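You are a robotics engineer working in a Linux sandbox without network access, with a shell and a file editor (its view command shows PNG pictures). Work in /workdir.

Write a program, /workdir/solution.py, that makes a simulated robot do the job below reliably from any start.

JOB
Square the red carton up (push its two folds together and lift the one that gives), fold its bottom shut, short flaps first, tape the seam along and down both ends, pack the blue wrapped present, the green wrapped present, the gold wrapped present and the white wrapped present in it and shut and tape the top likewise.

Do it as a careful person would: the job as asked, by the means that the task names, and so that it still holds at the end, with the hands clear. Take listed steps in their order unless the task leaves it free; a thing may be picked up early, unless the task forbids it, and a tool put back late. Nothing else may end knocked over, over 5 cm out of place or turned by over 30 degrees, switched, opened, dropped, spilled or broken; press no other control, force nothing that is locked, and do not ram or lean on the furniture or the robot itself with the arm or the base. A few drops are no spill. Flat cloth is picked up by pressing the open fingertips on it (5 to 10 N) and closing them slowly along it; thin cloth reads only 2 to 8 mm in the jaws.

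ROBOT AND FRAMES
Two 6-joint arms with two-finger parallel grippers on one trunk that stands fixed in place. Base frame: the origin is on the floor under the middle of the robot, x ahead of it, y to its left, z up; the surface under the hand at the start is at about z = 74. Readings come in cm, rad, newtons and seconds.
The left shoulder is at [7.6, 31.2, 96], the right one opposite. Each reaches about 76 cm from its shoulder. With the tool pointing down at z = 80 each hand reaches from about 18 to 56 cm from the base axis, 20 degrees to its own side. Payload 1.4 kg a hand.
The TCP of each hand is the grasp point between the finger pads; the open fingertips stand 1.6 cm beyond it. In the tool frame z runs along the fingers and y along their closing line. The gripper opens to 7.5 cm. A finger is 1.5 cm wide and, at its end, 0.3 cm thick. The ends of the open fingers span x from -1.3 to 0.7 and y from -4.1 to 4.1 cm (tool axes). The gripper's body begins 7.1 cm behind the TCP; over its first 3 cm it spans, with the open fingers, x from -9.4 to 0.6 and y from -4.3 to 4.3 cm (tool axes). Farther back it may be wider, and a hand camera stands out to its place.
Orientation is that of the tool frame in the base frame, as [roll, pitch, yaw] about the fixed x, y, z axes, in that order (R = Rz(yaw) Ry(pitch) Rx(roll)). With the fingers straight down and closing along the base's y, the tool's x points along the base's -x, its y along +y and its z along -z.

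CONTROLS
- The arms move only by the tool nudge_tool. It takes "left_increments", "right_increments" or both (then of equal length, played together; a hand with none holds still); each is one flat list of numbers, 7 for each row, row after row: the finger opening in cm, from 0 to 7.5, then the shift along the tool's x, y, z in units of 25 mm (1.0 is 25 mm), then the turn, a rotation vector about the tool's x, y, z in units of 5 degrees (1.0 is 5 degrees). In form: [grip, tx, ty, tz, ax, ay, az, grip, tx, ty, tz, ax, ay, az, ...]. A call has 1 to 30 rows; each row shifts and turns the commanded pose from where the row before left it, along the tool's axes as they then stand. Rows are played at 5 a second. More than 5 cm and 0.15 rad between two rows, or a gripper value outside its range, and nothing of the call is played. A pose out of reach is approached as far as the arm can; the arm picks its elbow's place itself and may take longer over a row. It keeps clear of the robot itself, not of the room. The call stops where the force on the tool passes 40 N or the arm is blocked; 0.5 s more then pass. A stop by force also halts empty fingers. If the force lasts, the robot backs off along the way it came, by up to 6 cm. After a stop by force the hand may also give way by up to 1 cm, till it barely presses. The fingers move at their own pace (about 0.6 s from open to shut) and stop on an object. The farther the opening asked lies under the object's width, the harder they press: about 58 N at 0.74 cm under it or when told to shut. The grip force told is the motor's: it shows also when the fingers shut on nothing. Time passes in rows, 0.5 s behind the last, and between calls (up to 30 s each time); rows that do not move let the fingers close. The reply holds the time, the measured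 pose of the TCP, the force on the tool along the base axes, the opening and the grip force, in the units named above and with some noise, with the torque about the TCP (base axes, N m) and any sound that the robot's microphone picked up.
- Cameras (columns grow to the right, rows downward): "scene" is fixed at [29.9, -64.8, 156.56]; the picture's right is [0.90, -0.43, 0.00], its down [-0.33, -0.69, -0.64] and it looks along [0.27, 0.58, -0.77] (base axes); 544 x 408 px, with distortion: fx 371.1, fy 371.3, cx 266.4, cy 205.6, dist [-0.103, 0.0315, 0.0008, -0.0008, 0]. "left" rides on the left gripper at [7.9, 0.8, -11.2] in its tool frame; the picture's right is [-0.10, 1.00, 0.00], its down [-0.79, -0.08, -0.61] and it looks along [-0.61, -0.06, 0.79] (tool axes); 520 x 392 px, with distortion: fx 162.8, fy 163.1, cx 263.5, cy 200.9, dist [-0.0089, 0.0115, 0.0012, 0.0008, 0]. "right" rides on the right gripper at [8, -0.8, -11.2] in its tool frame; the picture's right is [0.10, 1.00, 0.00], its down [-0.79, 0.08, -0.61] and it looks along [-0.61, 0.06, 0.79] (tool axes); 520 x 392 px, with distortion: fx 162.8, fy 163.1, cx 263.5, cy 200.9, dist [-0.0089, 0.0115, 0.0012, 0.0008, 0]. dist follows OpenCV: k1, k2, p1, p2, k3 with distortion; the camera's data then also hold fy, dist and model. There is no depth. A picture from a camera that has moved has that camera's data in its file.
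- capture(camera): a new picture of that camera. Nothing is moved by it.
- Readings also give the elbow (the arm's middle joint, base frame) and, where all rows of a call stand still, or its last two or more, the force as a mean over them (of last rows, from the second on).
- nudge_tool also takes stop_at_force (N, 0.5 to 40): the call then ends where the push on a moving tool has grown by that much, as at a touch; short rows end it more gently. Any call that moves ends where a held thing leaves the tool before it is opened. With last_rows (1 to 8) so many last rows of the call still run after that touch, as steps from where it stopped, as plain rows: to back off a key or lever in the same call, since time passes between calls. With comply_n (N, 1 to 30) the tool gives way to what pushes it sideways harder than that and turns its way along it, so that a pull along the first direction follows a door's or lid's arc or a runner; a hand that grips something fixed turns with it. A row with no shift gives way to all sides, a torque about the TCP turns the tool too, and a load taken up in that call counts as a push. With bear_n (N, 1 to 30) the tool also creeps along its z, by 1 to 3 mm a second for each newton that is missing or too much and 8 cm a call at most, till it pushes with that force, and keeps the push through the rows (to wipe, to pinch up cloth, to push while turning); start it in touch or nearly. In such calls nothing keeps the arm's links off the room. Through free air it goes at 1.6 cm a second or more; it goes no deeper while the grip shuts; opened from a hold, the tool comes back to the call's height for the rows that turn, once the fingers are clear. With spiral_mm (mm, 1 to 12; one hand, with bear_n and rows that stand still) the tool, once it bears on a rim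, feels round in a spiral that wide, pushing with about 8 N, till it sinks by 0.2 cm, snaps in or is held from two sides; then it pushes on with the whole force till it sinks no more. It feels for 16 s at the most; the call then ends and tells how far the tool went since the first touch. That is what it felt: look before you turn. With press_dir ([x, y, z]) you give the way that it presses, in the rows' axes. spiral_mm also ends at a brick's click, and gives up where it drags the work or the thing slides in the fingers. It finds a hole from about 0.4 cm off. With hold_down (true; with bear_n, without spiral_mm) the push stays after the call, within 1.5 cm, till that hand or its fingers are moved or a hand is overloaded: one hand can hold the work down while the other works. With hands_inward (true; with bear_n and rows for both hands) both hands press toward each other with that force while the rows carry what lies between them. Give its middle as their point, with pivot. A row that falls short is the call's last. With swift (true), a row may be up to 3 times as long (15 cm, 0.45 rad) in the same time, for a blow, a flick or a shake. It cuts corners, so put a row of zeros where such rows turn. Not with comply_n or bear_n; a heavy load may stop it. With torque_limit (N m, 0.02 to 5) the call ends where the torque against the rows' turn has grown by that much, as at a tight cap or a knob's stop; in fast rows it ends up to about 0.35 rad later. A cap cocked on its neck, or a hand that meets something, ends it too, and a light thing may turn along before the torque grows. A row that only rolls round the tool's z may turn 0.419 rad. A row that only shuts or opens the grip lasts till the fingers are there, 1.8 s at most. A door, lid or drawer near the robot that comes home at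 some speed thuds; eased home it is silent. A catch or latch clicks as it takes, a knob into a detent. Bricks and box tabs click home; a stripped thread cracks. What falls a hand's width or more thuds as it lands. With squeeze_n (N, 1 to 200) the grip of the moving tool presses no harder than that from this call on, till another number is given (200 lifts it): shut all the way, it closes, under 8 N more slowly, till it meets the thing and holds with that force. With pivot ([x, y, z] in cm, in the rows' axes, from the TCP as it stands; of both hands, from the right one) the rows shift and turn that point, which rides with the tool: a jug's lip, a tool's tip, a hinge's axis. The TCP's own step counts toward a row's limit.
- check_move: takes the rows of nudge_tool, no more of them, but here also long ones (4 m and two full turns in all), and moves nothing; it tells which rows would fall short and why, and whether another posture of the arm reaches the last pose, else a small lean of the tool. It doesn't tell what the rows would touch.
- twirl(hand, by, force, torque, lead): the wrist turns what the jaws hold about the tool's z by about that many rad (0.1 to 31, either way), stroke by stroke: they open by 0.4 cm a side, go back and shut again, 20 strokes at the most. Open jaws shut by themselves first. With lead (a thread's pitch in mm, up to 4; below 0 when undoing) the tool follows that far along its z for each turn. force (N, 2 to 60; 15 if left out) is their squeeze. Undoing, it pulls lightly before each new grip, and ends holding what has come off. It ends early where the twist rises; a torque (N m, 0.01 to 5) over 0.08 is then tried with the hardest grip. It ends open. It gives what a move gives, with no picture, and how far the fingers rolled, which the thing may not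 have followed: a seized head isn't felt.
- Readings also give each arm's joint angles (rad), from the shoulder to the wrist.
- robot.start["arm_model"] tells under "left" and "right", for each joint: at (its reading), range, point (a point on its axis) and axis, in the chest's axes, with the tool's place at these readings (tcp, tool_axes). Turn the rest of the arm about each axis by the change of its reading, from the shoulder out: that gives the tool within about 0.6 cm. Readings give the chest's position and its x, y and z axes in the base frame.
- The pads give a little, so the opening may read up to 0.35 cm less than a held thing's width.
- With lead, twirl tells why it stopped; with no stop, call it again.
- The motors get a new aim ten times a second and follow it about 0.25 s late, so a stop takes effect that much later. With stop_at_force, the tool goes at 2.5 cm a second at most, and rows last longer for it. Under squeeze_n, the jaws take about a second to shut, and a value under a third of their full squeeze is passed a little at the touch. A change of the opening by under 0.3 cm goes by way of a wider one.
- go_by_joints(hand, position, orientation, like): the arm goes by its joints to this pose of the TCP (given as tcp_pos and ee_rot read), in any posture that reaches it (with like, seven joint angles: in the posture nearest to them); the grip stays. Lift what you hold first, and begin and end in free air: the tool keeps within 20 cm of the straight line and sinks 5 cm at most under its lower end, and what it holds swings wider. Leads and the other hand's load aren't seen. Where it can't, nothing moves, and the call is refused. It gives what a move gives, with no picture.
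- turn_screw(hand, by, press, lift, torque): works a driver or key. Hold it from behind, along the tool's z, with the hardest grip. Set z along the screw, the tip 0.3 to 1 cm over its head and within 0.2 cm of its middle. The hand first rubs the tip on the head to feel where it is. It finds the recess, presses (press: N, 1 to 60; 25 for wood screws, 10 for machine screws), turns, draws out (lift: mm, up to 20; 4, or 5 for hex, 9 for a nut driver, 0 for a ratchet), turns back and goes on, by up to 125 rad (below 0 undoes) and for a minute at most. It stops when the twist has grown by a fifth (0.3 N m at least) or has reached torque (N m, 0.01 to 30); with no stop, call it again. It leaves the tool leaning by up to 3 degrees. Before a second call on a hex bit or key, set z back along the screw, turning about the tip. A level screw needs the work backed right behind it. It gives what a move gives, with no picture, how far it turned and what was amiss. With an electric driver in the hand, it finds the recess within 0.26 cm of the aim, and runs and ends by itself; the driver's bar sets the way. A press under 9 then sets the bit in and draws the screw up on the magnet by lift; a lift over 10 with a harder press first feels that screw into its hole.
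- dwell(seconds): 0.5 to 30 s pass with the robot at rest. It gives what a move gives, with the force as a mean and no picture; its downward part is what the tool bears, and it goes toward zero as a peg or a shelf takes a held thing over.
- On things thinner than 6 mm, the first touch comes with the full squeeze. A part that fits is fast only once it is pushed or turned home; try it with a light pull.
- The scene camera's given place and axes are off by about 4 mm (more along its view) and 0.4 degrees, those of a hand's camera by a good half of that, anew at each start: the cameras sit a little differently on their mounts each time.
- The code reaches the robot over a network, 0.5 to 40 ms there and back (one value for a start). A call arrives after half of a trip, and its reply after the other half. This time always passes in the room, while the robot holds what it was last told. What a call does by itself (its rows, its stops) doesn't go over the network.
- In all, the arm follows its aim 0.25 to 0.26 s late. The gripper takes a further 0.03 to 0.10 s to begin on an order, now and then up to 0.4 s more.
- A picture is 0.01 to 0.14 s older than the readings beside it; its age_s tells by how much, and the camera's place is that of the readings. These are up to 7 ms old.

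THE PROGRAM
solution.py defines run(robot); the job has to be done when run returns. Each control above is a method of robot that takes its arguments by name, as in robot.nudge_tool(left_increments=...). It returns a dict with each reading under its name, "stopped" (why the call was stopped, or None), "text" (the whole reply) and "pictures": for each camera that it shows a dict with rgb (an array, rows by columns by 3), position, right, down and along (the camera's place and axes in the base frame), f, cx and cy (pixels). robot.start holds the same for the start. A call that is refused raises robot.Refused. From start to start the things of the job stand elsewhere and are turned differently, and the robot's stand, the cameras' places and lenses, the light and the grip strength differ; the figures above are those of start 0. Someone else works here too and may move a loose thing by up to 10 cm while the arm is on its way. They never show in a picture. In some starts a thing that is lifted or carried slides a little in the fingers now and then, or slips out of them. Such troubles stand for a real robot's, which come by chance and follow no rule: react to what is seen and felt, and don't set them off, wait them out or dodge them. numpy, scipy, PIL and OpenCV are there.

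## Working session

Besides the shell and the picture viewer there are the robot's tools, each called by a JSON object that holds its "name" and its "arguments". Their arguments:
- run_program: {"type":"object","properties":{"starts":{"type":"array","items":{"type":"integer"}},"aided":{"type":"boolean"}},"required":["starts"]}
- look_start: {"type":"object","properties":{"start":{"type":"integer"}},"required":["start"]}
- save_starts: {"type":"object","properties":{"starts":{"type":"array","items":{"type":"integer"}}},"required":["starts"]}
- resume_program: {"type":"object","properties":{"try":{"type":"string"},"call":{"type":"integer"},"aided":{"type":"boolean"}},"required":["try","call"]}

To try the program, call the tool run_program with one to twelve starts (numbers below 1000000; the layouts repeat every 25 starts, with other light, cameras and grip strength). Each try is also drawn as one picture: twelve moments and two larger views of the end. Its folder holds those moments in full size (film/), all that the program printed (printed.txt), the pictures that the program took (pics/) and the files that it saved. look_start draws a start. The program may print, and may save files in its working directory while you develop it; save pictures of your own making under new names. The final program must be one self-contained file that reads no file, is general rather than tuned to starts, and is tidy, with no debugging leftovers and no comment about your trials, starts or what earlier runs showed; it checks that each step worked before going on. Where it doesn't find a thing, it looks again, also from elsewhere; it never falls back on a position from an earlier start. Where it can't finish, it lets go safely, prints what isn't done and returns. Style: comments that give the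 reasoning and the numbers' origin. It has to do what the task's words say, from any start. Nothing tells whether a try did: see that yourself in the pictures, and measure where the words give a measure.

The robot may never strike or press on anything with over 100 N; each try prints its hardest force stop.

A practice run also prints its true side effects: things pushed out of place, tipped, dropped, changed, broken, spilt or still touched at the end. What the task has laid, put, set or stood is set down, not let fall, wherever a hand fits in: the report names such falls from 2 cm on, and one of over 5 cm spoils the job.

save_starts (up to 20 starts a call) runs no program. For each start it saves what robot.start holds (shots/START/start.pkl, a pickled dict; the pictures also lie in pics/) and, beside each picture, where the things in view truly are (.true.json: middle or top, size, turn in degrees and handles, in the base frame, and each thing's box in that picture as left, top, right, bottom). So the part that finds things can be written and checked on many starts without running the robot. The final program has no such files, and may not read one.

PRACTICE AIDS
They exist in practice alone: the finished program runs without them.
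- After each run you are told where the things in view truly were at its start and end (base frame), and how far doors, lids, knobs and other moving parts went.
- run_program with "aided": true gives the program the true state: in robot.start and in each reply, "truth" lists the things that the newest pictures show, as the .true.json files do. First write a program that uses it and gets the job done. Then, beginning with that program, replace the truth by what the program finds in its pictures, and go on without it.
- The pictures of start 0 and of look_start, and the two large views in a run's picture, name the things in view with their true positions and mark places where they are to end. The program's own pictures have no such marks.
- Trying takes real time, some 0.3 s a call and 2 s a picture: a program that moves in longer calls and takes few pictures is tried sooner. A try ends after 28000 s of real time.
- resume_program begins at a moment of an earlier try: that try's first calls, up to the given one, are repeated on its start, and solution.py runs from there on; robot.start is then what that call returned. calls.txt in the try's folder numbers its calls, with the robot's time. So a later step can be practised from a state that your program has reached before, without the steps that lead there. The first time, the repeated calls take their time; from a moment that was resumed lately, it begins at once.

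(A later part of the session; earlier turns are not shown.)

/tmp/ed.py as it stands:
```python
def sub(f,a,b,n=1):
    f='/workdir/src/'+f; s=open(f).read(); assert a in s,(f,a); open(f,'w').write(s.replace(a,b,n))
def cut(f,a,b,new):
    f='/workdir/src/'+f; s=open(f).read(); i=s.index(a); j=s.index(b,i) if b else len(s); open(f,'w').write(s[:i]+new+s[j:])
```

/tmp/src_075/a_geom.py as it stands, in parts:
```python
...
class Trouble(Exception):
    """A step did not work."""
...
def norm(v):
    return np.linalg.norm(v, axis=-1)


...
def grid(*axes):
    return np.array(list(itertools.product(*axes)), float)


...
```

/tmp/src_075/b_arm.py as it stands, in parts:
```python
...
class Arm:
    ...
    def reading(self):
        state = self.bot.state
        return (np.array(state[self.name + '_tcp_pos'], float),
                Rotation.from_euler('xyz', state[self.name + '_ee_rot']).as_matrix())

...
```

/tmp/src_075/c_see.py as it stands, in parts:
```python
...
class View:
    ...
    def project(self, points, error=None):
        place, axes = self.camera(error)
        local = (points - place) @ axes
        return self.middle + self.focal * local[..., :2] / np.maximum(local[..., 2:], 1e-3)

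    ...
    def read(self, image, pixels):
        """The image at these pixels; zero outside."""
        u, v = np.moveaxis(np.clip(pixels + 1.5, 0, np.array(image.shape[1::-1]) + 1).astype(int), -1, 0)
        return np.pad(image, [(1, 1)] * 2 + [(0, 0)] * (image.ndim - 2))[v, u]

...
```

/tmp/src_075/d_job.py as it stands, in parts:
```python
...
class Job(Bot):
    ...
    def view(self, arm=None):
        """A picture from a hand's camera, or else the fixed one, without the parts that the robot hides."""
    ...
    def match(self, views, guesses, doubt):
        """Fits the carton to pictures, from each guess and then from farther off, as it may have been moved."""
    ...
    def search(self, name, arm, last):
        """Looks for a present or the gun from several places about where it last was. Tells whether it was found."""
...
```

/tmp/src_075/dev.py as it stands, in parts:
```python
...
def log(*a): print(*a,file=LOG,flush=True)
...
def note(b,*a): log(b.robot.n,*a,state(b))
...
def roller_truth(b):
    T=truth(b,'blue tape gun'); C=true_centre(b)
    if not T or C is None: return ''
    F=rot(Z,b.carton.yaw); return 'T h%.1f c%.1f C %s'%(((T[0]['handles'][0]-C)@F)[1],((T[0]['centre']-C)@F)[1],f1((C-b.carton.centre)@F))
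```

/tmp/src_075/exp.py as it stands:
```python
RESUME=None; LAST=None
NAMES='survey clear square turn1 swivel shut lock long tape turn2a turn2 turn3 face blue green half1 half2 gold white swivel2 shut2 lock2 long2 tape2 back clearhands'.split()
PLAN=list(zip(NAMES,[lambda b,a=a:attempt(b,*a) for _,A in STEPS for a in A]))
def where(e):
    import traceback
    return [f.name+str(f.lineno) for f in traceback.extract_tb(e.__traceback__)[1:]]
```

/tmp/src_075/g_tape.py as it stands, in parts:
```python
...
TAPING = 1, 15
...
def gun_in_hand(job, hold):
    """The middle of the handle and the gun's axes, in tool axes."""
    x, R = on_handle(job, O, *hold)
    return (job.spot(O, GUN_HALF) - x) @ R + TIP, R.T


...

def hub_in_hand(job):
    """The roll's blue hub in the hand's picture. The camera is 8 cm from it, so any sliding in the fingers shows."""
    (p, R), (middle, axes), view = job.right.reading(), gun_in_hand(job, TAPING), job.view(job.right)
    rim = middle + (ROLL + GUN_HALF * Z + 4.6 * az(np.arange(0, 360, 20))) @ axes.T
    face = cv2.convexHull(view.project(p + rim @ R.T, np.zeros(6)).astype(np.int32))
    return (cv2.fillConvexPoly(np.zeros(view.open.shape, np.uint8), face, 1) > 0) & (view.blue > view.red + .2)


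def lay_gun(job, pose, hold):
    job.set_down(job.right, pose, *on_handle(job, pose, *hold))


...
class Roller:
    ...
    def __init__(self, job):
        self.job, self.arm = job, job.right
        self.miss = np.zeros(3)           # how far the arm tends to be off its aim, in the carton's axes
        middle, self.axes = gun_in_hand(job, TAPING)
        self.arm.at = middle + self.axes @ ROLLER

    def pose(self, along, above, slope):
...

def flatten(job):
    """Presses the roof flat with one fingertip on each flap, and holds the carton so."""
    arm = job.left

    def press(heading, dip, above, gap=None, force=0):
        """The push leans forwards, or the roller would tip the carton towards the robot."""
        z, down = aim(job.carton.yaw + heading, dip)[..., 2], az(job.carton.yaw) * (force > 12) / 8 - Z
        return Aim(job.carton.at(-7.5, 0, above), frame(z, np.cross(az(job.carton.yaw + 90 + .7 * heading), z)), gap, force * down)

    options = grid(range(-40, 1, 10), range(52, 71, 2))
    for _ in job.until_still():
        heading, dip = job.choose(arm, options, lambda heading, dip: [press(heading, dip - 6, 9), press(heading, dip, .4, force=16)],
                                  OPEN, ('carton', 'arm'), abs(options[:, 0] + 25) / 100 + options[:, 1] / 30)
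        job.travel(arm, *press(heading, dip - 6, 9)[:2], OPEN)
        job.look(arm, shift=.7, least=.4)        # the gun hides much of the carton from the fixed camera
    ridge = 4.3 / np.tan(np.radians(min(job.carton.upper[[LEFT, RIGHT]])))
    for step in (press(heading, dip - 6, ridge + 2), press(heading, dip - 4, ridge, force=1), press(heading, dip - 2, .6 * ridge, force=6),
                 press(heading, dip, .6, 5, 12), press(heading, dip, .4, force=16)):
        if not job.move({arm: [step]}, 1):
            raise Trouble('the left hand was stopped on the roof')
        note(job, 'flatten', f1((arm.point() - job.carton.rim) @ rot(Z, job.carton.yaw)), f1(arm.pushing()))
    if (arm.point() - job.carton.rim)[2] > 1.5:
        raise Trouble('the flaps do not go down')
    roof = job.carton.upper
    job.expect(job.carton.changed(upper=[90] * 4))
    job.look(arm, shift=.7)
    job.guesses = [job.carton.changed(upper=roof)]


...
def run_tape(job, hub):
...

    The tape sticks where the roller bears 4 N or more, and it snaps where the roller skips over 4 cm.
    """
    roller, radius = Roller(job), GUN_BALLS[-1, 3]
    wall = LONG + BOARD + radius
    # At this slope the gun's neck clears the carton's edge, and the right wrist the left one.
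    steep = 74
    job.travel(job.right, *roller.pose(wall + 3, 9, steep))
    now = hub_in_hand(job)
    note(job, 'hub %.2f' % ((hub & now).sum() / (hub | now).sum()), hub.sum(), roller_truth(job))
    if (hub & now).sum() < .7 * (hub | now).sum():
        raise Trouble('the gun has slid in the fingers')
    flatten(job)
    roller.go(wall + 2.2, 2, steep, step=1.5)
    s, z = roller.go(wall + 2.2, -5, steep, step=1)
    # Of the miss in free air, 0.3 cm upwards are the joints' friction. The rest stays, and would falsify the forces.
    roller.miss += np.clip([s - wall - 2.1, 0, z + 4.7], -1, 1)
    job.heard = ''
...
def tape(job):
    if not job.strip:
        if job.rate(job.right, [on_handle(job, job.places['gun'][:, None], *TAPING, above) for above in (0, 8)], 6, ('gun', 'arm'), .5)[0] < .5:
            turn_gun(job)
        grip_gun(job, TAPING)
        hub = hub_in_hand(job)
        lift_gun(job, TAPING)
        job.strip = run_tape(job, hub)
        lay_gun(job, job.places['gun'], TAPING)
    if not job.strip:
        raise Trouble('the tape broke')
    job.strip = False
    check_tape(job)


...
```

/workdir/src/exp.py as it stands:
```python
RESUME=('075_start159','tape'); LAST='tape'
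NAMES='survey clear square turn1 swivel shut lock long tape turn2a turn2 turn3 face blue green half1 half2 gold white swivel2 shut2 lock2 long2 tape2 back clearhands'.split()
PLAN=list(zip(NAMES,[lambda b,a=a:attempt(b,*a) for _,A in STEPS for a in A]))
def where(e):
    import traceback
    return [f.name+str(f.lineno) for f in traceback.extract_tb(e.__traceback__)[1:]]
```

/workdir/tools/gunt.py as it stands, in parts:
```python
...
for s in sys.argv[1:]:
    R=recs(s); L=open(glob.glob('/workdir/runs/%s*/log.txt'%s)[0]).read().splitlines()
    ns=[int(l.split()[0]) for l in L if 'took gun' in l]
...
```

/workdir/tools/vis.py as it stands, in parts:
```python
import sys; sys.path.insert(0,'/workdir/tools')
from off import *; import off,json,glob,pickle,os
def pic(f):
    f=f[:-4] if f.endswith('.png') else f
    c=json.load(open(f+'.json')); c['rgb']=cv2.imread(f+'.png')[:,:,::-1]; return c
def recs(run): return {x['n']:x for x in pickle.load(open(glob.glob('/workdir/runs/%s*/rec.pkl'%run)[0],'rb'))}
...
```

View /workdir/view/a.jpg

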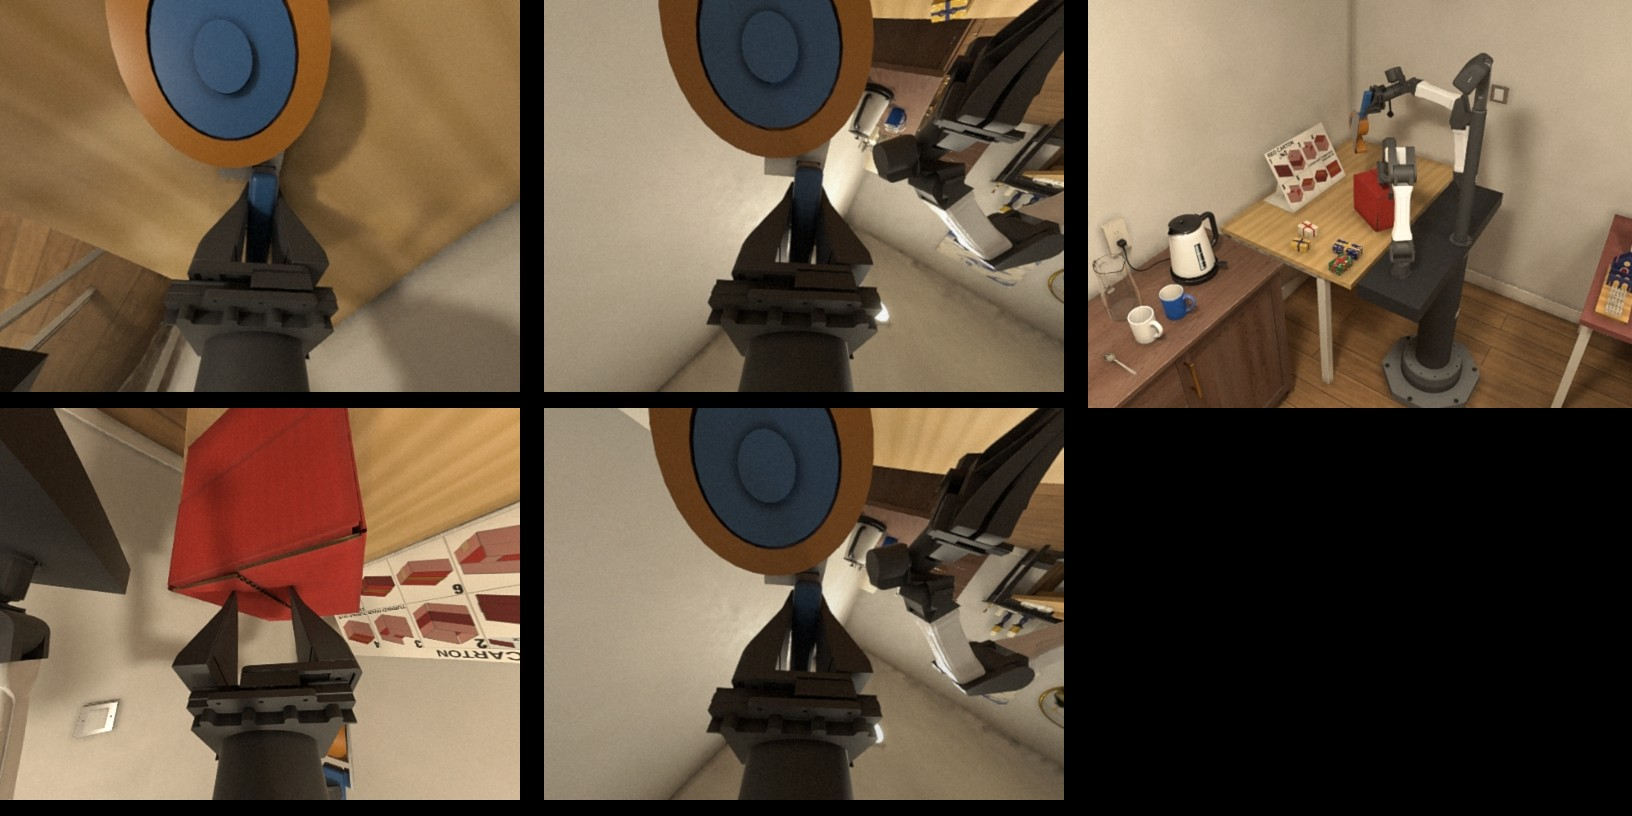

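```bash
cd /workdir; cat tools/vis.py | head -30; cat > /tmp/e.py <<'E'
import sys; sys.path.insert(0,'/workdir/tools')
from ed import *
cut('g_tape.py','def hub_in_hand(job):','def lay_gun(','''def sagged(job, sag=0, slide=0):
    """gun_in_hand for taping, after the gun has turned about the closing line by this angle and slid along its handle."""
    middle, axes = gun_in_hand(job, TAPING)
    turn = rot(axes[:, 1], sag)
    return turn @ (middle + slide * axes[:, 0]), turn @ axes


def hub_in_hand(job, slips):
    """For each of these slips, which spots on the roll show its blue hub (1) and which do not (-1). The camera is 8 cm from it."""
    (p, R), view = job.right.reading(), job.view(job.right)
    spots = grid(*[np.arange(-4.6, 4.7, .15)] * 2, [0])
    spots = spots[norm(spots) < 4.6] + ROLL + GUN_HALF * Z
    points = np.array([middle + spots @ axes.T for middle, axes in (sagged(job, *slip) for slip in slips)])
    return view.read(np.where(view.blue > view.red + .2, 1, -1), view.project(p + points @ R.T, np.zeros(6)))


def measure_slip(job, hub):
    """How the gun has slipped since its hub was seen. 5 degrees of sag take the roller 1.6 cm off the seam, where no tape is laid."""
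    slips = grid(np.arange(-4, 13, .5), np.arange(-1, 1.1, .2))
    alike = hub * hub_in_hand(job, slips)
    share = (alike > 0).sum(1) / (abs(alike).sum(1) + 1)
    note(job, 'hub %.3f' % share.max(), slips[share.argmax()], roller_truth(job))
    if share.max() < .9:
        raise Trouble('the gun has slid in the fingers')
    return slips[share.argmax()]


''')
sub('g_tape.py',"""        middle, self.axes = gun_in_hand(job, TAPING)
        self.arm.at = middle + self.axes @ ROLLER
""","""        self.held()

    def held(self, *slip):
        middle, self.axes = sagged(self.job, *slip)
        self.arm.at = middle + self.axes @ ROLLER
""")
cut('g_tape.py',"    now = hub_in_hand(job)\n","    flatten(job)\n","    roller.held(*measure_slip(job, hub))\n")
sub('g_tape.py',"hub = hub_in_hand(job)","hub = hub_in_hand(job, [(0, 0)])")
E
python3 /tmp/e.py; sed -i "1s/.*/RESUME=None; LAST=None/" src/exp.py; cat src/[a-z]_*.py src/dev.py src/exp.py > solution.py
```

```text
import sys; sys.path.insert(0,'/workdir/tools')
from off import *; import off,json,glob,pickle,os
def pic(f):
    f=f[:-4] if f.endswith('.png') else f
    c=json.load(open(f+'.json')); c['rgb']=cv2.imread(f+'.png')[:,:,::-1]; return c
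def recs(run): return {x['n']:x for x in pickle.load(open(glob.glob('/workdir/runs/%s*/rec.pkl'%run)[0],'rb'))}
def tpose(x,h): return np.array(x[h+'_tcp_pos']),Rotation.from_euler('xyz',x[h+'_ee_rot']).as_matrix()
def draw(v,solid,spacing=.6,border=None):
    im=v.rgb[:,:,::-1].astype(np.uint8).copy(); im[~v.open]=im[~v.open]//2+np.array([60,0,0],np.uint8)
    if border is not None:
        for p in border[0].round().astype(int): cv2.circle(im,tuple(map(int,p)),0,(255,255,0))
    for s in (solid if isinstance(solid,list) else [solid]):
        m=edge_marks(s,spacing); on,_=outline(v,s,m)
        for p in v.project(marked(s,m[0][on],m[1][on])): cv2.circle(im,(int(p[0]+.5),int(p[1]+.5)),1,(0,255,0),-1)
    return im
def mont(ims,cols,sc=1,out='/workdir/view/a.jpg'):
    ims=[cv2.resize(i,None,fx=sc,fy=sc,interpolation=cv2.INTER_AREA if sc<1 else cv2.INTER_CUBIC) for i in ims]
    H=max(i.shape[0] for i in ims);W=max(i.shape[1] for i in ims); ims=[cv2.copyMakeBorder(i,0,H-i.shape[0],0,W-i.shape[1],0) for i in ims]
    while len(ims)%cols: ims.append(ims[0]*0)
    cv2.imwrite(out,np.vstack([np.hstack(ims[i:i+cols]) for i in range(0,len(ims),cols)]),[1,90])
def hand_mask(v,p,R,gap):
    """own gripper"""
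    v.open&=~grow((abs(v.red)<.3)&(abs(v.blue)<.27)&(v.light<125)&(np.arange(v.red.shape[0])[:,None]>165),1)
def replay_view(run,n):
    """the View of capture n of a run, with the job as it stood"""
    R=recs(run); d=glob.glob('/workdir/runs/%s*'%run)[0]; caps=[k for k in sorted(R) if R[k]['what']=='capture']; fs=sorted(glob.glob(d+'/pics/*.png')); fs=fs[len(fs)-len(caps):]
    x=R[n]; cam=x['kw']['camera']
    class P:
        start=x; n=0; last=x
        def capture(s,camera): return {**x,'pictures':{camera:pic(fs[caps.index(n)])}}
```

```bash
cd /workdir; sed -n '30,40p' tools/vis.py; cat tools/off.py; cat > /tmp/sag.py <<'E'
import sys; sys.path.insert(0,'/workdir/tools')
from vis import *
import re
out=[]
for d in sorted(glob.glob('/workdir/runs/07[26]_*')+glob.glob('/workdir/runs/066_*')):
    run=d.split('/')[-1]; R=recs(run); caps=[k for k in sorted(R) if R[k]['what']=='capture']; fs=sorted(glob.glob(d+'/pics/*.png')); fs=fs[len(fs)-len(caps):]
    L=open(d+'/log.txt').read().split('\n')
    for i,l in enumerate(L):
        m=re.match(r'(\d+) hub (\S+)',l)
        if not m: continue
        n=int(m[1]); n0=caps[caps.index(n)-1]
        hs=[]
        for k in L[i+1:]:
            if 'RETRY' in k or len(hs)>5: break
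            t=re.search(r'aim .* T h(\S+) c(\S+)',k)
            if t: hs.append(float(t[2])-float(t[1]))
        def job(n):
            x=R[n]
            class P:
                start=x; n=0; last=x
                def capture(s,camera): return {**x,'pictures':{camera:pic(fs[caps.index(n)])}}
            j=Job(P()); return j
        hub=hub_in_hand(job(n0),[(0,0)]); slips=grid(np.arange(-4,13,.5),np.arange(-1,1.1,.2)); a=hub*hub_in_hand(job(n),slips); sh=(a>0).sum(1)/(abs(a).sum(1)+1)
        out.append((np.mean(hs) if hs else 9,float(m[2]),*slips[sh.argmax()],sh.max(),run[-3:]))
for o in sorted(out): print('c-h %.2f iou %.2f sag %.1f slide %.1f sh %.3f %s'%o)
E
python3 /tmp/sag.py | paste - - 
```

```text
        def capture(s,camera): return {**x,'pictures':{camera:pic(fs[caps.index(n)])}}
    j=Job(P()); thaw(j,x['job']); return j,j.view(None if cam=='scene' else getattr(j,cam))
off.G['log']=lambda *a:None
import sys,glob; sys.path.insert(0,'/workdir/tools')
G={'__name__':'offline'}
for f in sorted(glob.glob('/workdir/src/[a-z]_*.py'))+['/workdir/src/dev.py']: exec(compile(open(f).read(),f,'exec'),G)
globals().update({k:v for k,v in G.items() if not k.startswith('__')})
c-h -0.32 iou 0.99 sag 2.0 slide -0.0 sh 0.973 133	c-h -0.18 iou 0.97 sag -2.5 slide 0.2 sh 0.954 131
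c-h -0.17 iou 0.99 sag -3.5 slide 0.2 sh 0.953 138	c-h -0.17 iou 0.99 sag -2.0 slide 0.2 sh 0.965 125
c-h -0.17 iou 0.99 sag 3.5 slide -0.4 sh 0.966 139	c-h -0.17 iou 0.99 sag 5.5 slide -0.4 sh 0.938 143
c-h -0.15 iou 0.99 sag -3.5 slide 0.2 sh 0.948 132	c-h -0.15 iou 0.98 sag -1.5 slide 0.2 sh 0.978 137
c-h -0.15 iou 0.99 sag -3.0 slide 0.2 sh 0.941 131	c-h -0.15 iou 0.99 sag 3.0 slide -0.2 sh 0.956 159
c-h -0.13 iou 0.98 sag -2.0 slide 0.2 sh 0.963 147	c-h -0.13 iou 0.98 sag 2.0 slide -0.0 sh 0.949 124
c-h -0.13 iou 0.99 sag -2.5 slide 0.2 sh 0.947 131	c-h -0.13 iou 0.99 sag -2.0 slide -0.0 sh 0.953 141
c-h -0.12 iou 0.98 sag 0.5 slide -0.2 sh 0.968 146	c-h -0.12 iou 0.99 sag -4.0 slide 0.4 sh 0.974 136
c-h -0.12 iou 0.98 sag -0.5 slide -0.0 sh 0.946 140	c-h -0.10 iou 0.99 sag 4.5 slide -0.4 sh 0.936 143
c-h -0.10 iou 0.98 sag 2.0 slide -0.0 sh 0.957 133	c-h -0.08 iou 0.99 sag -2.0 slide -0.0 sh 0.945 141
c-h -0.08 iou 0.99 sag -3.0 slide 0.2 sh 0.945 130	c-h -0.08 iou 0.98 sag -4.0 slide 0.4 sh 0.958 132
c-h -0.05 iou 0.99 sag -2.5 slide 0.2 sh 0.965 125	c-h -0.05 iou 0.99 sag -3.5 slide 0.2 sh 0.944 145
c-h -0.03 iou 0.98 sag -2.5 slide 0.2 sh 0.963 147	c-h -0.03 iou 0.99 sag 1.0 slide -0.2 sh 0.986 135
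c-h -0.03 iou 0.99 sag -3.5 slide 0.2 sh 0.942 140	c-h -0.03 iou 0.99 sag -2.5 slide 0.2 sh 0.960 126
c-h 0.00 iou 0.98 sag -2.5 slide 0.2 sh 0.952 127	c-h 0.00 iou 0.98 sag -1.5 slide -0.0 sh 0.958 146
c-h 0.00 iou 0.99 sag -3.0 slide 0.2 sh 0.960 126	c-h 0.02 iou 0.99 sag 3.0 slide -0.4 sh 0.971 139
c-h 0.03 iou 0.99 sag -2.0 slide 0.2 sh 0.967 136	c-h 0.05 iou 0.98 sag 2.5 slide -0.2 sh 0.985 144
c-h 0.05 iou 0.98 sag 2.0 slide -0.2 sh 0.980 144	c-h 0.07 iou 0.98 sag -2.0 slide 0.2 sh 0.971 128
c-h 0.07 iou 0.99 sag 1.0 slide -0.2 sh 0.991 135	c-h 0.10 iou 0.98 sag -4.0 slide 0.4 sh 0.951 127
c-h 0.12 iou 0.99 sag -2.0 slide 0.2 sh 0.973 128	c-h 0.13 iou 0.98 sag 2.0 slide -0.2 sh 0.981 144
c-h 0.15 iou 0.94 sag 2.5 slide 0.2 sh 0.981 144	c-h 0.27 iou 0.83 sag -3.5 slide 1.0 sh 0.950 134
c-h 0.28 iou 0.92 sag 6.5 slide -0.2 sh 0.964 144	c-h 0.28 iou 0.93 sag -1.0 slide 0.2 sh 0.937 145
c-h 0.30 iou 0.93 sag 6.5 slide -0.2 sh 0.955 159	c-h 0.33 iou 0.93 sag -2.5 slide 0.4 sh 0.922 134
c-h 0.45 iou 0.86 sag 7.5 slide 0.2 sh 0.962 159	c-h 0.50 iou 0.89 sag 4.0 slide 0.2 sh 0.978 125
c-h 0.50 iou 0.92 sag 6.5 slide -0.2 sh 0.957 129	c-h 0.52 iou 0.92 sag 1.5 slide 0.2 sh 0.955 137
c-h 0.53 iou 0.90 sag 9.0 slide -0.2 sh 0.943 143	c-h 0.57 iou 0.92 sag 5.5 slide -0.2 sh 0.984 144
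c-h 0.80 iou 0.89 sag 8.0 slide -0.2 sh 0.967 144	c-h 0.82 iou 0.86 sag 4.5 slide 0.2 sh 0.965 138
c-h 0.88 iou 0.88 sag 9.0 slide -0.2 sh 0.964 144	c-h 9.00 iou 0.92 sag -3.0 slide 0.4 sh 0.927 134
c-h 9.00 iou 0.99 sag -2.5 slide 0.2 sh 0.969 128	c-h 9.00 iou 0.99 sag -2.0 slide -0.0 sh 0.950 141
c-h 9.00 iou 0.99 sag -2.0 slide -0.0 sh 0.951 141	
```

```bash
cd /workdir; ls; wc -l src/*.py; diff src/g_tape.py /tmp/src_075/g_tape.py; for f in src/[a-z]_*.py; do cmp $f /tmp/src_075/$(basename $f); done; cat tools/final.py
```

```text
final_solution.py
old
pics
runs
shots
solution.py
src
start0
tools
view
    98 src/a_geom.py
   335 src/b_arm.py
   346 src/c_see.py
   344 src/d_job.py
    90 src/dev.py
   351 src/e_square.py
     6 src/exp.py
   209 src/f_shut.py
   345 src/g_tape.py
   388 src/h_pack.py
   134 src/i_run.py
  2646 total
66,90c66,71
< def sagged(job, sag=0, slide=0):
<     """gun_in_hand for taping, after the gun has turned about the closing line by this angle and slid along its handle."""
<     middle, axes = gun_in_hand(job, TAPING)
<     turn = rot(axes[:, 1], sag)
<     return turn @ (middle + slide * axes[:, 0]), turn @ axes
< 
< 
< def hub_in_hand(job, slips):
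<     """For each of these slips, which spots on the roll show its blue hub (1) and which do not (-1). The camera is 8 cm from it."""
<     (p, R), view = job.right.reading(), job.view(job.right)
<     spots = grid(*[np.arange(-4.6, 4.7, .15)] * 2, [0])
<     spots = spots[norm(spots) < 4.6] + ROLL + GUN_HALF * Z
<     points = np.array([middle + spots @ axes.T for middle, axes in (sagged(job, *slip) for slip in slips)])
<     return view.read(np.where(view.blue > view.red + .2, 1, -1), view.project(p + points @ R.T, np.zeros(6)))
< 
< 
< def measure_slip(job, hub):
<     """How the gun has slipped since its hub was seen. 5 degrees of sag take the roller 1.6 cm off the seam, where no tape is laid."""
<     slips = grid(np.arange(-4, 13, .5), np.arange(-1, 1.1, .2))
<     alike = hub * hub_in_hand(job, slips)
<     share = (alike > 0).sum(1) / (abs(alike).sum(1) + 1)
<     note(job, 'hub %.3f' % share.max(), slips[share.argmax()], roller_truth(job))
<     if share.max() < .9:
<         raise Trouble('the gun has slid in the fingers')
<     return slips[share.argmax()]
---
> def hub_in_hand(job):
>     """The roll's blue hub in the hand's picture. The camera is 8 cm from it, so any sliding in the fingers shows."""
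>     (p, R), (middle, axes), view = job.right.reading(), gun_in_hand(job, TAPING), job.view(job.right)
>     rim = middle + (ROLL + GUN_HALF * Z + 4.6 * az(np.arange(0, 360, 20))) @ axes.T
>     face = cv2.convexHull(view.project(p + rim @ R.T, np.zeros(6)).astype(np.int32))
>     return (cv2.fillConvexPoly(np.zeros(view.open.shape, np.uint8), face, 1) > 0) & (view.blue > view.red + .2)
163,166c144
<         self.held()
< 
<     def held(self, *slip):
<         middle, self.axes = sagged(self.job, *slip)
---
>         middle, self.axes = gun_in_hand(job, TAPING)
243c221,224
<     roller.held(*measure_slip(job, hub))
---
>     now = hub_in_hand(job)
>     note(job, 'hub %.2f' % ((hub & now).sum() / (hub | now).sum()), hub.sum(), roller_truth(job))
>     if (hub & now).sum() < .7 * (hub | now).sum():
>         raise Trouble('the gun has slid in the fingers')
324c305
<         hub = hub_in_hand(job, [(0, 0)])
---
>         hub = hub_in_hand(job)
src/g_tape.py /tmp/src_075/g_tape.py differ: byte 2677, line 66
#!/usr/bin/env python3
import glob,re,ast
s=open('/workdir/src/head.txt').read()+''.join(open(f).read() for f in sorted(glob.glob('/workdir/src/[a-z]_*.py')))
s='\n'.join(l for l in s.split('\n') if not re.match(r'\s+(note\((job|self)|log\()',l))
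s=s.replace("""        except (Trouble, job.robot.Refused) as trouble:
            if tried == 6""","""        except (Trouble, job.robot.Refused) as trouble:
            print('Beginning anew: %s.' % trouble)
            if tried == 6""") if False else s.replace("except (Trouble, job.robot.Refused) as trouble:","except (Trouble, job.robot.Refused):")
ast.parse(s); assert not re.search(r'\b(f1|shot|\w+_truth)\(',s)
open('/workdir/solution.py','w').write(s); open('/workdir/final_solution.py','w').write(s); print(len(s.split('\n')),'lines, longest',max(map(len,s.split('\n'))))
```

```bash
cd /workdir; cat /tmp/src_075/g_tape.py
```

```text
# ---------------------------------------------------------------- taping
GUN_BALLS = np.array([(-4, 0, 0, 2), (0, 0, 0, 2), (4, 0, 0, 2), (*ROLL, 5.7), (19, -1.5, 0, 2), (*ROLLER, 1.25)])
GUN_WEIGHT = 4.4
# A hold is the side of the camera (1 towards the roller) and the lean of the fingers. The gun can be fetched only with
# the camera towards the handle's end. Held so, its way along the seam is longer than the arm's, so it is regripped.
TAPING = 1, 15


def on_handle(job, pose, face, lean, above=0):
    """The right hand on the gun's handle, close to the roll, where the gun's weight twists it least."""
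    ahead = az(pose[2])
    R = frame(ahead * col(sin(lean)) - Z * col(cos(lean)), col(face) * ahead)
    return job.spot(pose, GUN_HALF - .3 + above) + 4.5 * ahead + R @ TIP, R


def gun_in_hand(job, hold):
    """The middle of the handle and the gun's axes, in tool axes."""
    x, R = on_handle(job, O, *hold)
    return (job.spot(O, GUN_HALF) - x) @ R + TIP, R.T


def fetching(job, *poses):
    """The rating of the best hold for taking the gun from, or to, these poses, and that hold."""
    holds = np.vstack([grid([-1], range(15, 46, 5)), TAPING])
    score = job.rate(job.right, [on_handle(job, pose, *holds.T, above) for pose in poses for above in (0, 6)], 6, ('gun', 'arm'), .5)
    best = np.argmax(score - holds @ [.2, .01])
    return score[best], holds[best]


def grip_gun(job, hold, back=0, **options):
    """Shuts the jaws on the handle, by so much nearer to its end than usual."""
    arm, tilts = job.right, grid(range(-30, 31, 5))

    def at(above, tilt=0):
        pose = job.places['gun']
        return on_handle(job, pose - back * az(pose[2]), hold[0], hold[1] + tilt, above)

    for _ in job.until_still('gun'):
        job.travel(arm, *at(12, *job.choose(arm, tilts, lambda tilt: [at(12, tilt)], 6, cost=abs(tilts[:, 0]) / 100)), 6)
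        job.spy('gun', arm)
    job.travel(arm, *at(6), 6)
    for above in (3.5, 0):
        arm.move(*at(above), step=1)
    job.grasp(arm, 'gun', 2 * HANDLE[1], **options)


def lift_gun(job, hold):
    middle, axes = gun_in_hand(job, hold)
    job.right.carry(np.c_[middle + GUN_BALLS[:, :3] @ axes.T, GUN_BALLS[:, 3]], (GUN_WEIGHT, middle + axes @ (10 * X)))
    job.right.shift(5 * Z, step=1)


def draw_gun(job):
    """Takes a gun that lies too far off by its handle's end, and slides it closer."""
    arm, pose = job.right, job.places['gun']
    grip_gun(job, fetching(job, pose - 8 * az(pose[2]))[1], 8)
    by = -7 * az(arm.bearing(arm.p))
    arm.shift(by, force=.3 * by, step=.8)
    job.release(arm, 6)
    job.note('gun', job.places['gun'] + by)
    arm.shift(7 * Z, step=1.5)


def hub_in_hand(job):
    """The roll's blue hub in the hand's picture. The camera is 8 cm from it, so any sliding in the fingers shows."""
    (p, R), (middle, axes), view = job.right.reading(), gun_in_hand(job, TAPING), job.view(job.right)
    rim = middle + (ROLL + GUN_HALF * Z + 4.6 * az(np.arange(0, 360, 20))) @ axes.T
    face = cv2.convexHull(view.project(p + rim @ R.T, np.zeros(6)).astype(np.int32))
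    return (cv2.fillConvexPoly(np.zeros(view.open.shape, np.uint8), face, 1) > 0) & (view.blue > view.red + .2)


def lay_gun(job, pose, hold):
    job.set_down(job.right, pose, *on_handle(job, pose, *hold))


def gun_stand(job, ways):
    """A free place on the table for the gun, where the right hand can take up all of ways(pose)."""
    poses = grid(np.arange(job.front + 3, 58, 2), np.arange(-72, -24, 2), range(-180, 180, 10))
    balls = job.spot(poses.T, GUN_HALF)[:, None] + GUN_BALLS[:, :3] @ np.swapaxes(rot(Z, poses[:, 2]), 1, 2)
    room = [balls[..., 0] - job.front, balls[..., 1] - job.side + 97, norm(balls[..., :2] - job.work[:2]) - 20]
    room = (np.min(room + [box.distance(balls) for box in job.boxes(('gun',))], 0) - GUN_BALLS[:, 3]).min(1)
    poses, room = poses[room > 0], room[room > 0]
    return job.choose(job.right, poses, lambda *pose: ways(pose), 6, ('gun', 'arm'), np.maximum(1 - room / 5, 0) + norm(poses - job.home) / 400, .5)


def turn_gun(job):
    """Lays the gun across the arm's way, where it can be held from either side."""
    for _ in range(2):
        if fetching(job, job.places['gun'])[0] < .3:
            draw_gun(job)
    holds = fetching(job, job.places['gun'])[1], fetching(job, job.home)[1], TAPING
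    stand = gun_stand(job, lambda pose: [on_handle(job, pose, *hold, above) for hold in holds for above in (0, 8)])
    grip_gun(job, holds[0])
    lift_gun(job, holds[0])
    lay_gun(job, stand, holds[0])


def flip_gun(job):
    """Turns a gun that lies plate up end over end. Held lightly by the handle's middle, it swings between the fingertips."""
    arm, fallen, radius = job.right, job.places['gun'], ROLLER[0] + GUN_BALLS[-1, 3]
    # At this squeeze the pads let it swing to this angle. Over the top it is turned with a firm grip.
    light, top = 11, 72

    def raised(pose, face, lean, angle, slide=0, above=0):
        """The gun rises about its roller, which slides towards the hand by this share of the way."""
        x, R = on_handle(job, pose, face, mix(lean, 18 - 60 * face, angle / 45), above + radius * sin(angle))
        return x + az(pose[2]) * col(radius * (1 - cos(angle)) * (1 - slide) - 4.5), R

    options, steps = grid((1, -1), (-15, 0, 15, 30, 45), (0, .5, 1)), ((0, 0), (25, 0), (50, 0), (top, 0), (top, 5))
    face, lean, slide = job.choose(arm, options, lambda face, lean, slide: [
        raised(fallen, face, lean, angle, slide, above) for angle, above in steps], 6, ('gun', 'arm'), options[:, 2] / 10, 1)
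    hold = (-1, 30) if face > 0 else (1, -10)
    stand = gun_stand(job, lambda pose: [raised(pose, *hold, angle, .5, above) for angle, above in steps] + [on_handle(job, pose, *TAPING, 8)])
    grip_gun(job, (face, lean), 4.5, squeeze_n=light)
    job.move({arm: [raised(job.places['gun'], face, lean, angle, slide) for angle in np.linspace(0, top, 8)[1:]]}, 1)
    arm.shift(5 * Z, step=1)
    note(job, 'hangs', gun_truth(job))
    down = (az(fallen[2]) * cos(top) - Z * sin(top)) @ arm.R
    arm.carry([(*(depth * down), size) for depth, size in ((4, 2), (ROLL[0], 8), (ROLLER[0] - 2, 4))], (GUN_WEIGHT, 10 * down))
    arm.move(squeeze_n=200)
    job.travel(arm, *raised(stand, *hold, top, .5, 5))
    note(job, 'over', gun_truth(job))
    arm.carry()
    arm.move(*raised(stand, *hold, top, .5, -1), step=1)
    note(job, 'touch', gun_truth(job))
    for angles in ((64, 56), (48, 40, 30), (20, 10, 3, 0)):
        job.move({arm: [raised(stand, *hold, angle, .5) for angle in angles]}, 1, squeeze_n=light)
        note(job, 'down', gun_truth(job), arm.gap())
    job.release(arm, 6)
    job.gun_up = 1
    job.note('gun', stand)
    arm.shift(7 * Z, step=1.5)
    job.spy('gun', arm)


class Roller:
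    """The gun's roller on its way over the carton, from the far wall to the near one."""

    def __init__(self, job):
        self.job, self.arm = job, job.right
        self.miss = np.zeros(3)           # how far the arm tends to be off its aim, in the carton's axes
        middle, self.axes = gun_in_hand(job, TAPING)
        self.arm.at = middle + self.axes @ ROLLER

    def pose(self, along, above, slope):
        """The gun stands in the seam's plane, with its handle rising towards the robot by this slope."""
        carton = self.job.carton
        return carton.at(*[along, 0, above] - self.miss), rot(Z, carton.yaw) @ rot(Y, slope) @ rot(X, 90) @ self.axes.T

    def go(self, along, above, slope, ahead=0, down=0, step=.6):
        """Returns where the roller has got to, along the seam and above the rim."""
        carton = self.job.carton
        if not self.arm.move(*self.pose(along, above, slope), force=ahead * az(carton.yaw) - down * Z, step=step):
            raise Trouble('the gun was stopped')
        got = (self.arm.point() - carton.rim) @ rot(Z, carton.yaw)
        self.miss[1] = np.clip(self.miss[1] + .6 * got[1], -1.5, 1.5)
        log(self.job.robot.n, 'aim %.1f %.1f g%.0f' % (along, above, slope), 'at', f1(got), 'F', f1(self.arm.pushing() @ rot(Z, carton.yaw)), roller_truth(self.job))
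        return got[0], got[2]


def flatten(job):
    """Presses the roof flat with one fingertip on each flap, and holds the carton so."""
    arm = job.left

    def press(heading, dip, above, gap=None, force=0):
        """The push leans forwards, or the roller would tip the carton towards the robot."""
        z, down = aim(job.carton.yaw + heading, dip)[..., 2], az(job.carton.yaw) * (force > 12) / 8 - Z
        return Aim(job.carton.at(-7.5, 0, above), frame(z, np.cross(az(job.carton.yaw + 90 + .7 * heading), z)), gap, force * down)

    options = grid(range(-40, 1, 10), range(52, 71, 2))
    for _ in job.until_still():
        heading, dip = job.choose(arm, options, lambda heading, dip: [press(heading, dip - 6, 9), press(heading, dip, .4, force=16)],
                                  OPEN, ('carton', 'arm'), abs(options[:, 0] + 25) / 100 + options[:, 1] / 30)
        job.travel(arm, *press(heading, dip - 6, 9)[:2], OPEN)
        job.look(arm, shift=.7, least=.4)        # the gun hides much of the carton from the fixed camera
    ridge = 4.3 / np.tan(np.radians(min(job.carton.upper[[LEFT, RIGHT]])))
    for step in (press(heading, dip - 6, ridge + 2), press(heading, dip - 4, ridge, force=1), press(heading, dip - 2, .6 * ridge, force=6),
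                 press(heading, dip, .6, 5, 12), press(heading, dip, .4, force=16)):
        if not job.move({arm: [step]}, 1):
            raise Trouble('the left hand was stopped on the roof')
        note(job, 'flatten', f1((arm.point() - job.carton.rim) @ rot(Z, job.carton.yaw)), f1(arm.pushing()))
    if (arm.point() - job.carton.rim)[2] > 1.5:
        raise Trouble('the flaps do not go down')
    roof = job.carton.upper
    job.expect(job.carton.changed(upper=[90] * 4))
    job.look(arm, shift=.7)
    job.guesses = [job.carton.changed(upper=roof)]


def hold_aside(job):
    """Moves the left hand from the seam to the carton's left side, out of the gun's way."""
    arm, carton = job.left, job.carton
    ahead = az(carton.yaw)

    def press(along, heading, dip, above, force=O):
        return Aim(carton.at(along, 6.3, above), aim(carton.yaw + heading, dip), 0, force)

    arm.move(force=O, step=1)
    job.move({arm: [Aim(arm.aimed() + 4 * Z), Aim(arm.aimed() + 5 * Z + 6 * az(carton.yaw + 90), grip=0)]}, 1.5)
    job.things['lane'] = [Box(carton.at(-10, 0, 18), rot(Z, carton.yaw), [52, 2 * GUN_HALF, 32])]
    options = grid((-5, -2, 1), range(-80, -29, 10), range(46, 67, 4))
    way = job.choose(arm, options, lambda *way: [press(*way, 4), press(*way, .4, -14 * Z - 2.5 * ahead)], 0, ('carton', 'arm'), room=1)
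    del job.things['lane']
    job.travel(arm, *press(*way, 4)[:2], 0)
    if not job.move({arm: [press(*way, .5, -Z), press(*way, .4, -14 * Z)]}, 1):
        raise Trouble('the left hand was stopped on the carton')


def run_tape(job, hub):
    """Lays one strip up the far wall, along the seam and down the near wall. Tells whether it is in one piece.

    The tape sticks where the roller bears 4 N or more, and it snaps where the roller skips over 4 cm.
    """
    roller, radius = Roller(job), GUN_BALLS[-1, 3]
    wall = LONG + BOARD + radius
    # At this slope the gun's neck clears the carton's edge, and the right wrist the left one.
    steep = 74
    job.travel(job.right, *roller.pose(wall + 3, 9, steep))
    now = hub_in_hand(job)
    note(job, 'hub %.2f' % ((hub & now).sum() / (hub | now).sum()), hub.sum(), roller_truth(job))
    if (hub & now).sum() < .7 * (hub | now).sum():
        raise Trouble('the gun has slid in the fingers')
    flatten(job)
    roller.go(wall + 2.2, 2, steep, step=1.5)
    s, z = roller.go(wall + 2.2, -5, steep, step=1)
    # Of the miss in free air, 0.3 cm upwards are the joints' friction. The rest stays, and would falsify the forces.
    roller.miss += np.clip([s - wall - 2.1, 0, z + 4.7], -1, 1)
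    job.heard = ''
    s, z = roller.go(wall, -5, steep, -1.5)
    for above, push in ((-5, 3.5), (-5, 5.5), (-3.8, 5.5), (-2.6, 5.5)):
        s, z = roller.go(s, above, steep, -push)
    if 'rip' not in job.heard:
        raise Trouble('the tape does not stick to the far wall')
    job.heard = ''
    # Round the edges it goes lightly, or the soft arm would jump.
    far = s + .2
    for above in (-1.4, -.4):
        if z < -1.6:
            s, z = roller.go(s, above, steep, -5.5)
    far = max(far, roller.go(s, -.5, steep, -2.5)[0])
    for above in np.arange(0, 3.5, .4):
        s, z = roller.go(far, above, steep, -2)
        if s < far - radius:
            break
    # Pressed down right at the edge, the roller would slip back off it.
    s, top = roller.go(far - 2.2, 1.4, steep, 0, 1)
    for along in (far - 2.1, 9, 7.5, 6, 3.5, 1, -1.5, -4, -6.5, -8.5, far - 22):
        if along == 3.5:                  # the tape now holds the flaps down
            hold_aside(job)
        s, z = roller.go(along, top, np.clip(60 + 1.8 * along + 4 * (along > 4), 42, steep), -.7, 6, .6 if abs(along) > 4 else 1)
        if along > -9 and (z < -.2 or abs(s - along) > 2):
            raise Trouble('the roller does not run along the top')
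        top = z if along > -9 else top
    while z > top - 1.2:
        along -= .5
        if along < -15:
            raise Trouble('the roller did not find the near edge')
        s, z = roller.go(along + .2, top, 42, 0, 2.5)
    rim = top - radius
    s, z = roller.go(-wall, rim - 1, 42, 2, .5)
    job.left.move(force=-14 * Z - 2.5 * az(job.carton.yaw), step=1)
    for depth, push in ((1.1, 4), (1.1, 5.5), (2, 5.5), (2.9, 5.5), (3.8, 5.5)):
        roller.go(s, rim - depth, 42, push, 1)
    whole = 'snap' not in job.heard
    # It goes on to just short of the wall's middle. Tipped on there, the gun brings its blade down on the tape.
    roller.go(s, rim - 4.6, 42, 5.5, 1)
    job.heard = ''
    for slope in range(46, 71, 4):
        roller.go(s, rim - 4.6, slope, 3)
        if 'snap' in job.heard:
            break
    roller.go(s - 3, rim - 4.2, slope, step=1)
    roller.go(s - 4, 5, slope, step=2)
    job.right.at = TIP
    job.left.move(force=O, step=1)
    job.left.shift(6 * Z + 8 * az(job.carton.yaw + 90), step=2)
    return whole


def check_tape(job):
    """Looks at the seam and at the near wall. The tape is brown, so much less red than the carton."""
    job.overlook()
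    views = job.look(job.left, job.right)
    if min(job.carton.upper) < 80:
        raise Trouble('the tape does not hold the flaps')
    for spots, facing, where in ((job.carton.at(np.arange(-10, 11), 0, BOARD), Z, 'along the seam'),
                                 (job.carton.at(-LONG - BOARD, 0, -np.arange(1, 3.1, .5)), -az(job.carton.yaw), 'down the end')):
        seen, brown = 0, 0
        for view in views:
            pixels = view.project(spots)
            shown = view.read(view.open, pixels) & (unit(view.place - spots) @ facing > .25)
            seen, brown = seen + shown.sum(), brown + (shown & (view.read(view.red, pixels) < .8)).sum()
        log('   tape', where, brown, seen)
        if brown < .75 * seen:
            raise Trouble('the tape does not run ' + where)


def tape(job):
    if not job.strip:
        if job.rate(job.right, [on_handle(job, job.places['gun'][:, None], *TAPING, above) for above in (0, 8)], 6, ('gun', 'arm'), .5)[0] < .5:
            turn_gun(job)
        grip_gun(job, TAPING)
        hub = hub_in_hand(job)
        lift_gun(job, TAPING)
        job.strip = run_tape(job, hub)
        lay_gun(job, job.places['gun'], TAPING)
    if not job.strip:
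        raise Trouble('the tape broke')
    job.strip = False
    check_tape(job)


def return_gun(job):
    """Lays the gun back, or up to 3 cm short of its place if that is at the very end of the arm's reach."""
    for short in (0, 1.5, 3):
        goal = job.home - short * az(job.right.bearing(job.home))
        if fetching(job, goal)[0] > .3:
            break
    if fetching(job, job.places['gun'], goal)[0] < min(fetching(job, goal)[0] - .05, .3):
        turn_gun(job)
    hold = fetching(job, job.places['gun'], goal)[1]
    grip_gun(job, hold)
    lift_gun(job, hold)
    lay_gun(job, goal, hold)
```

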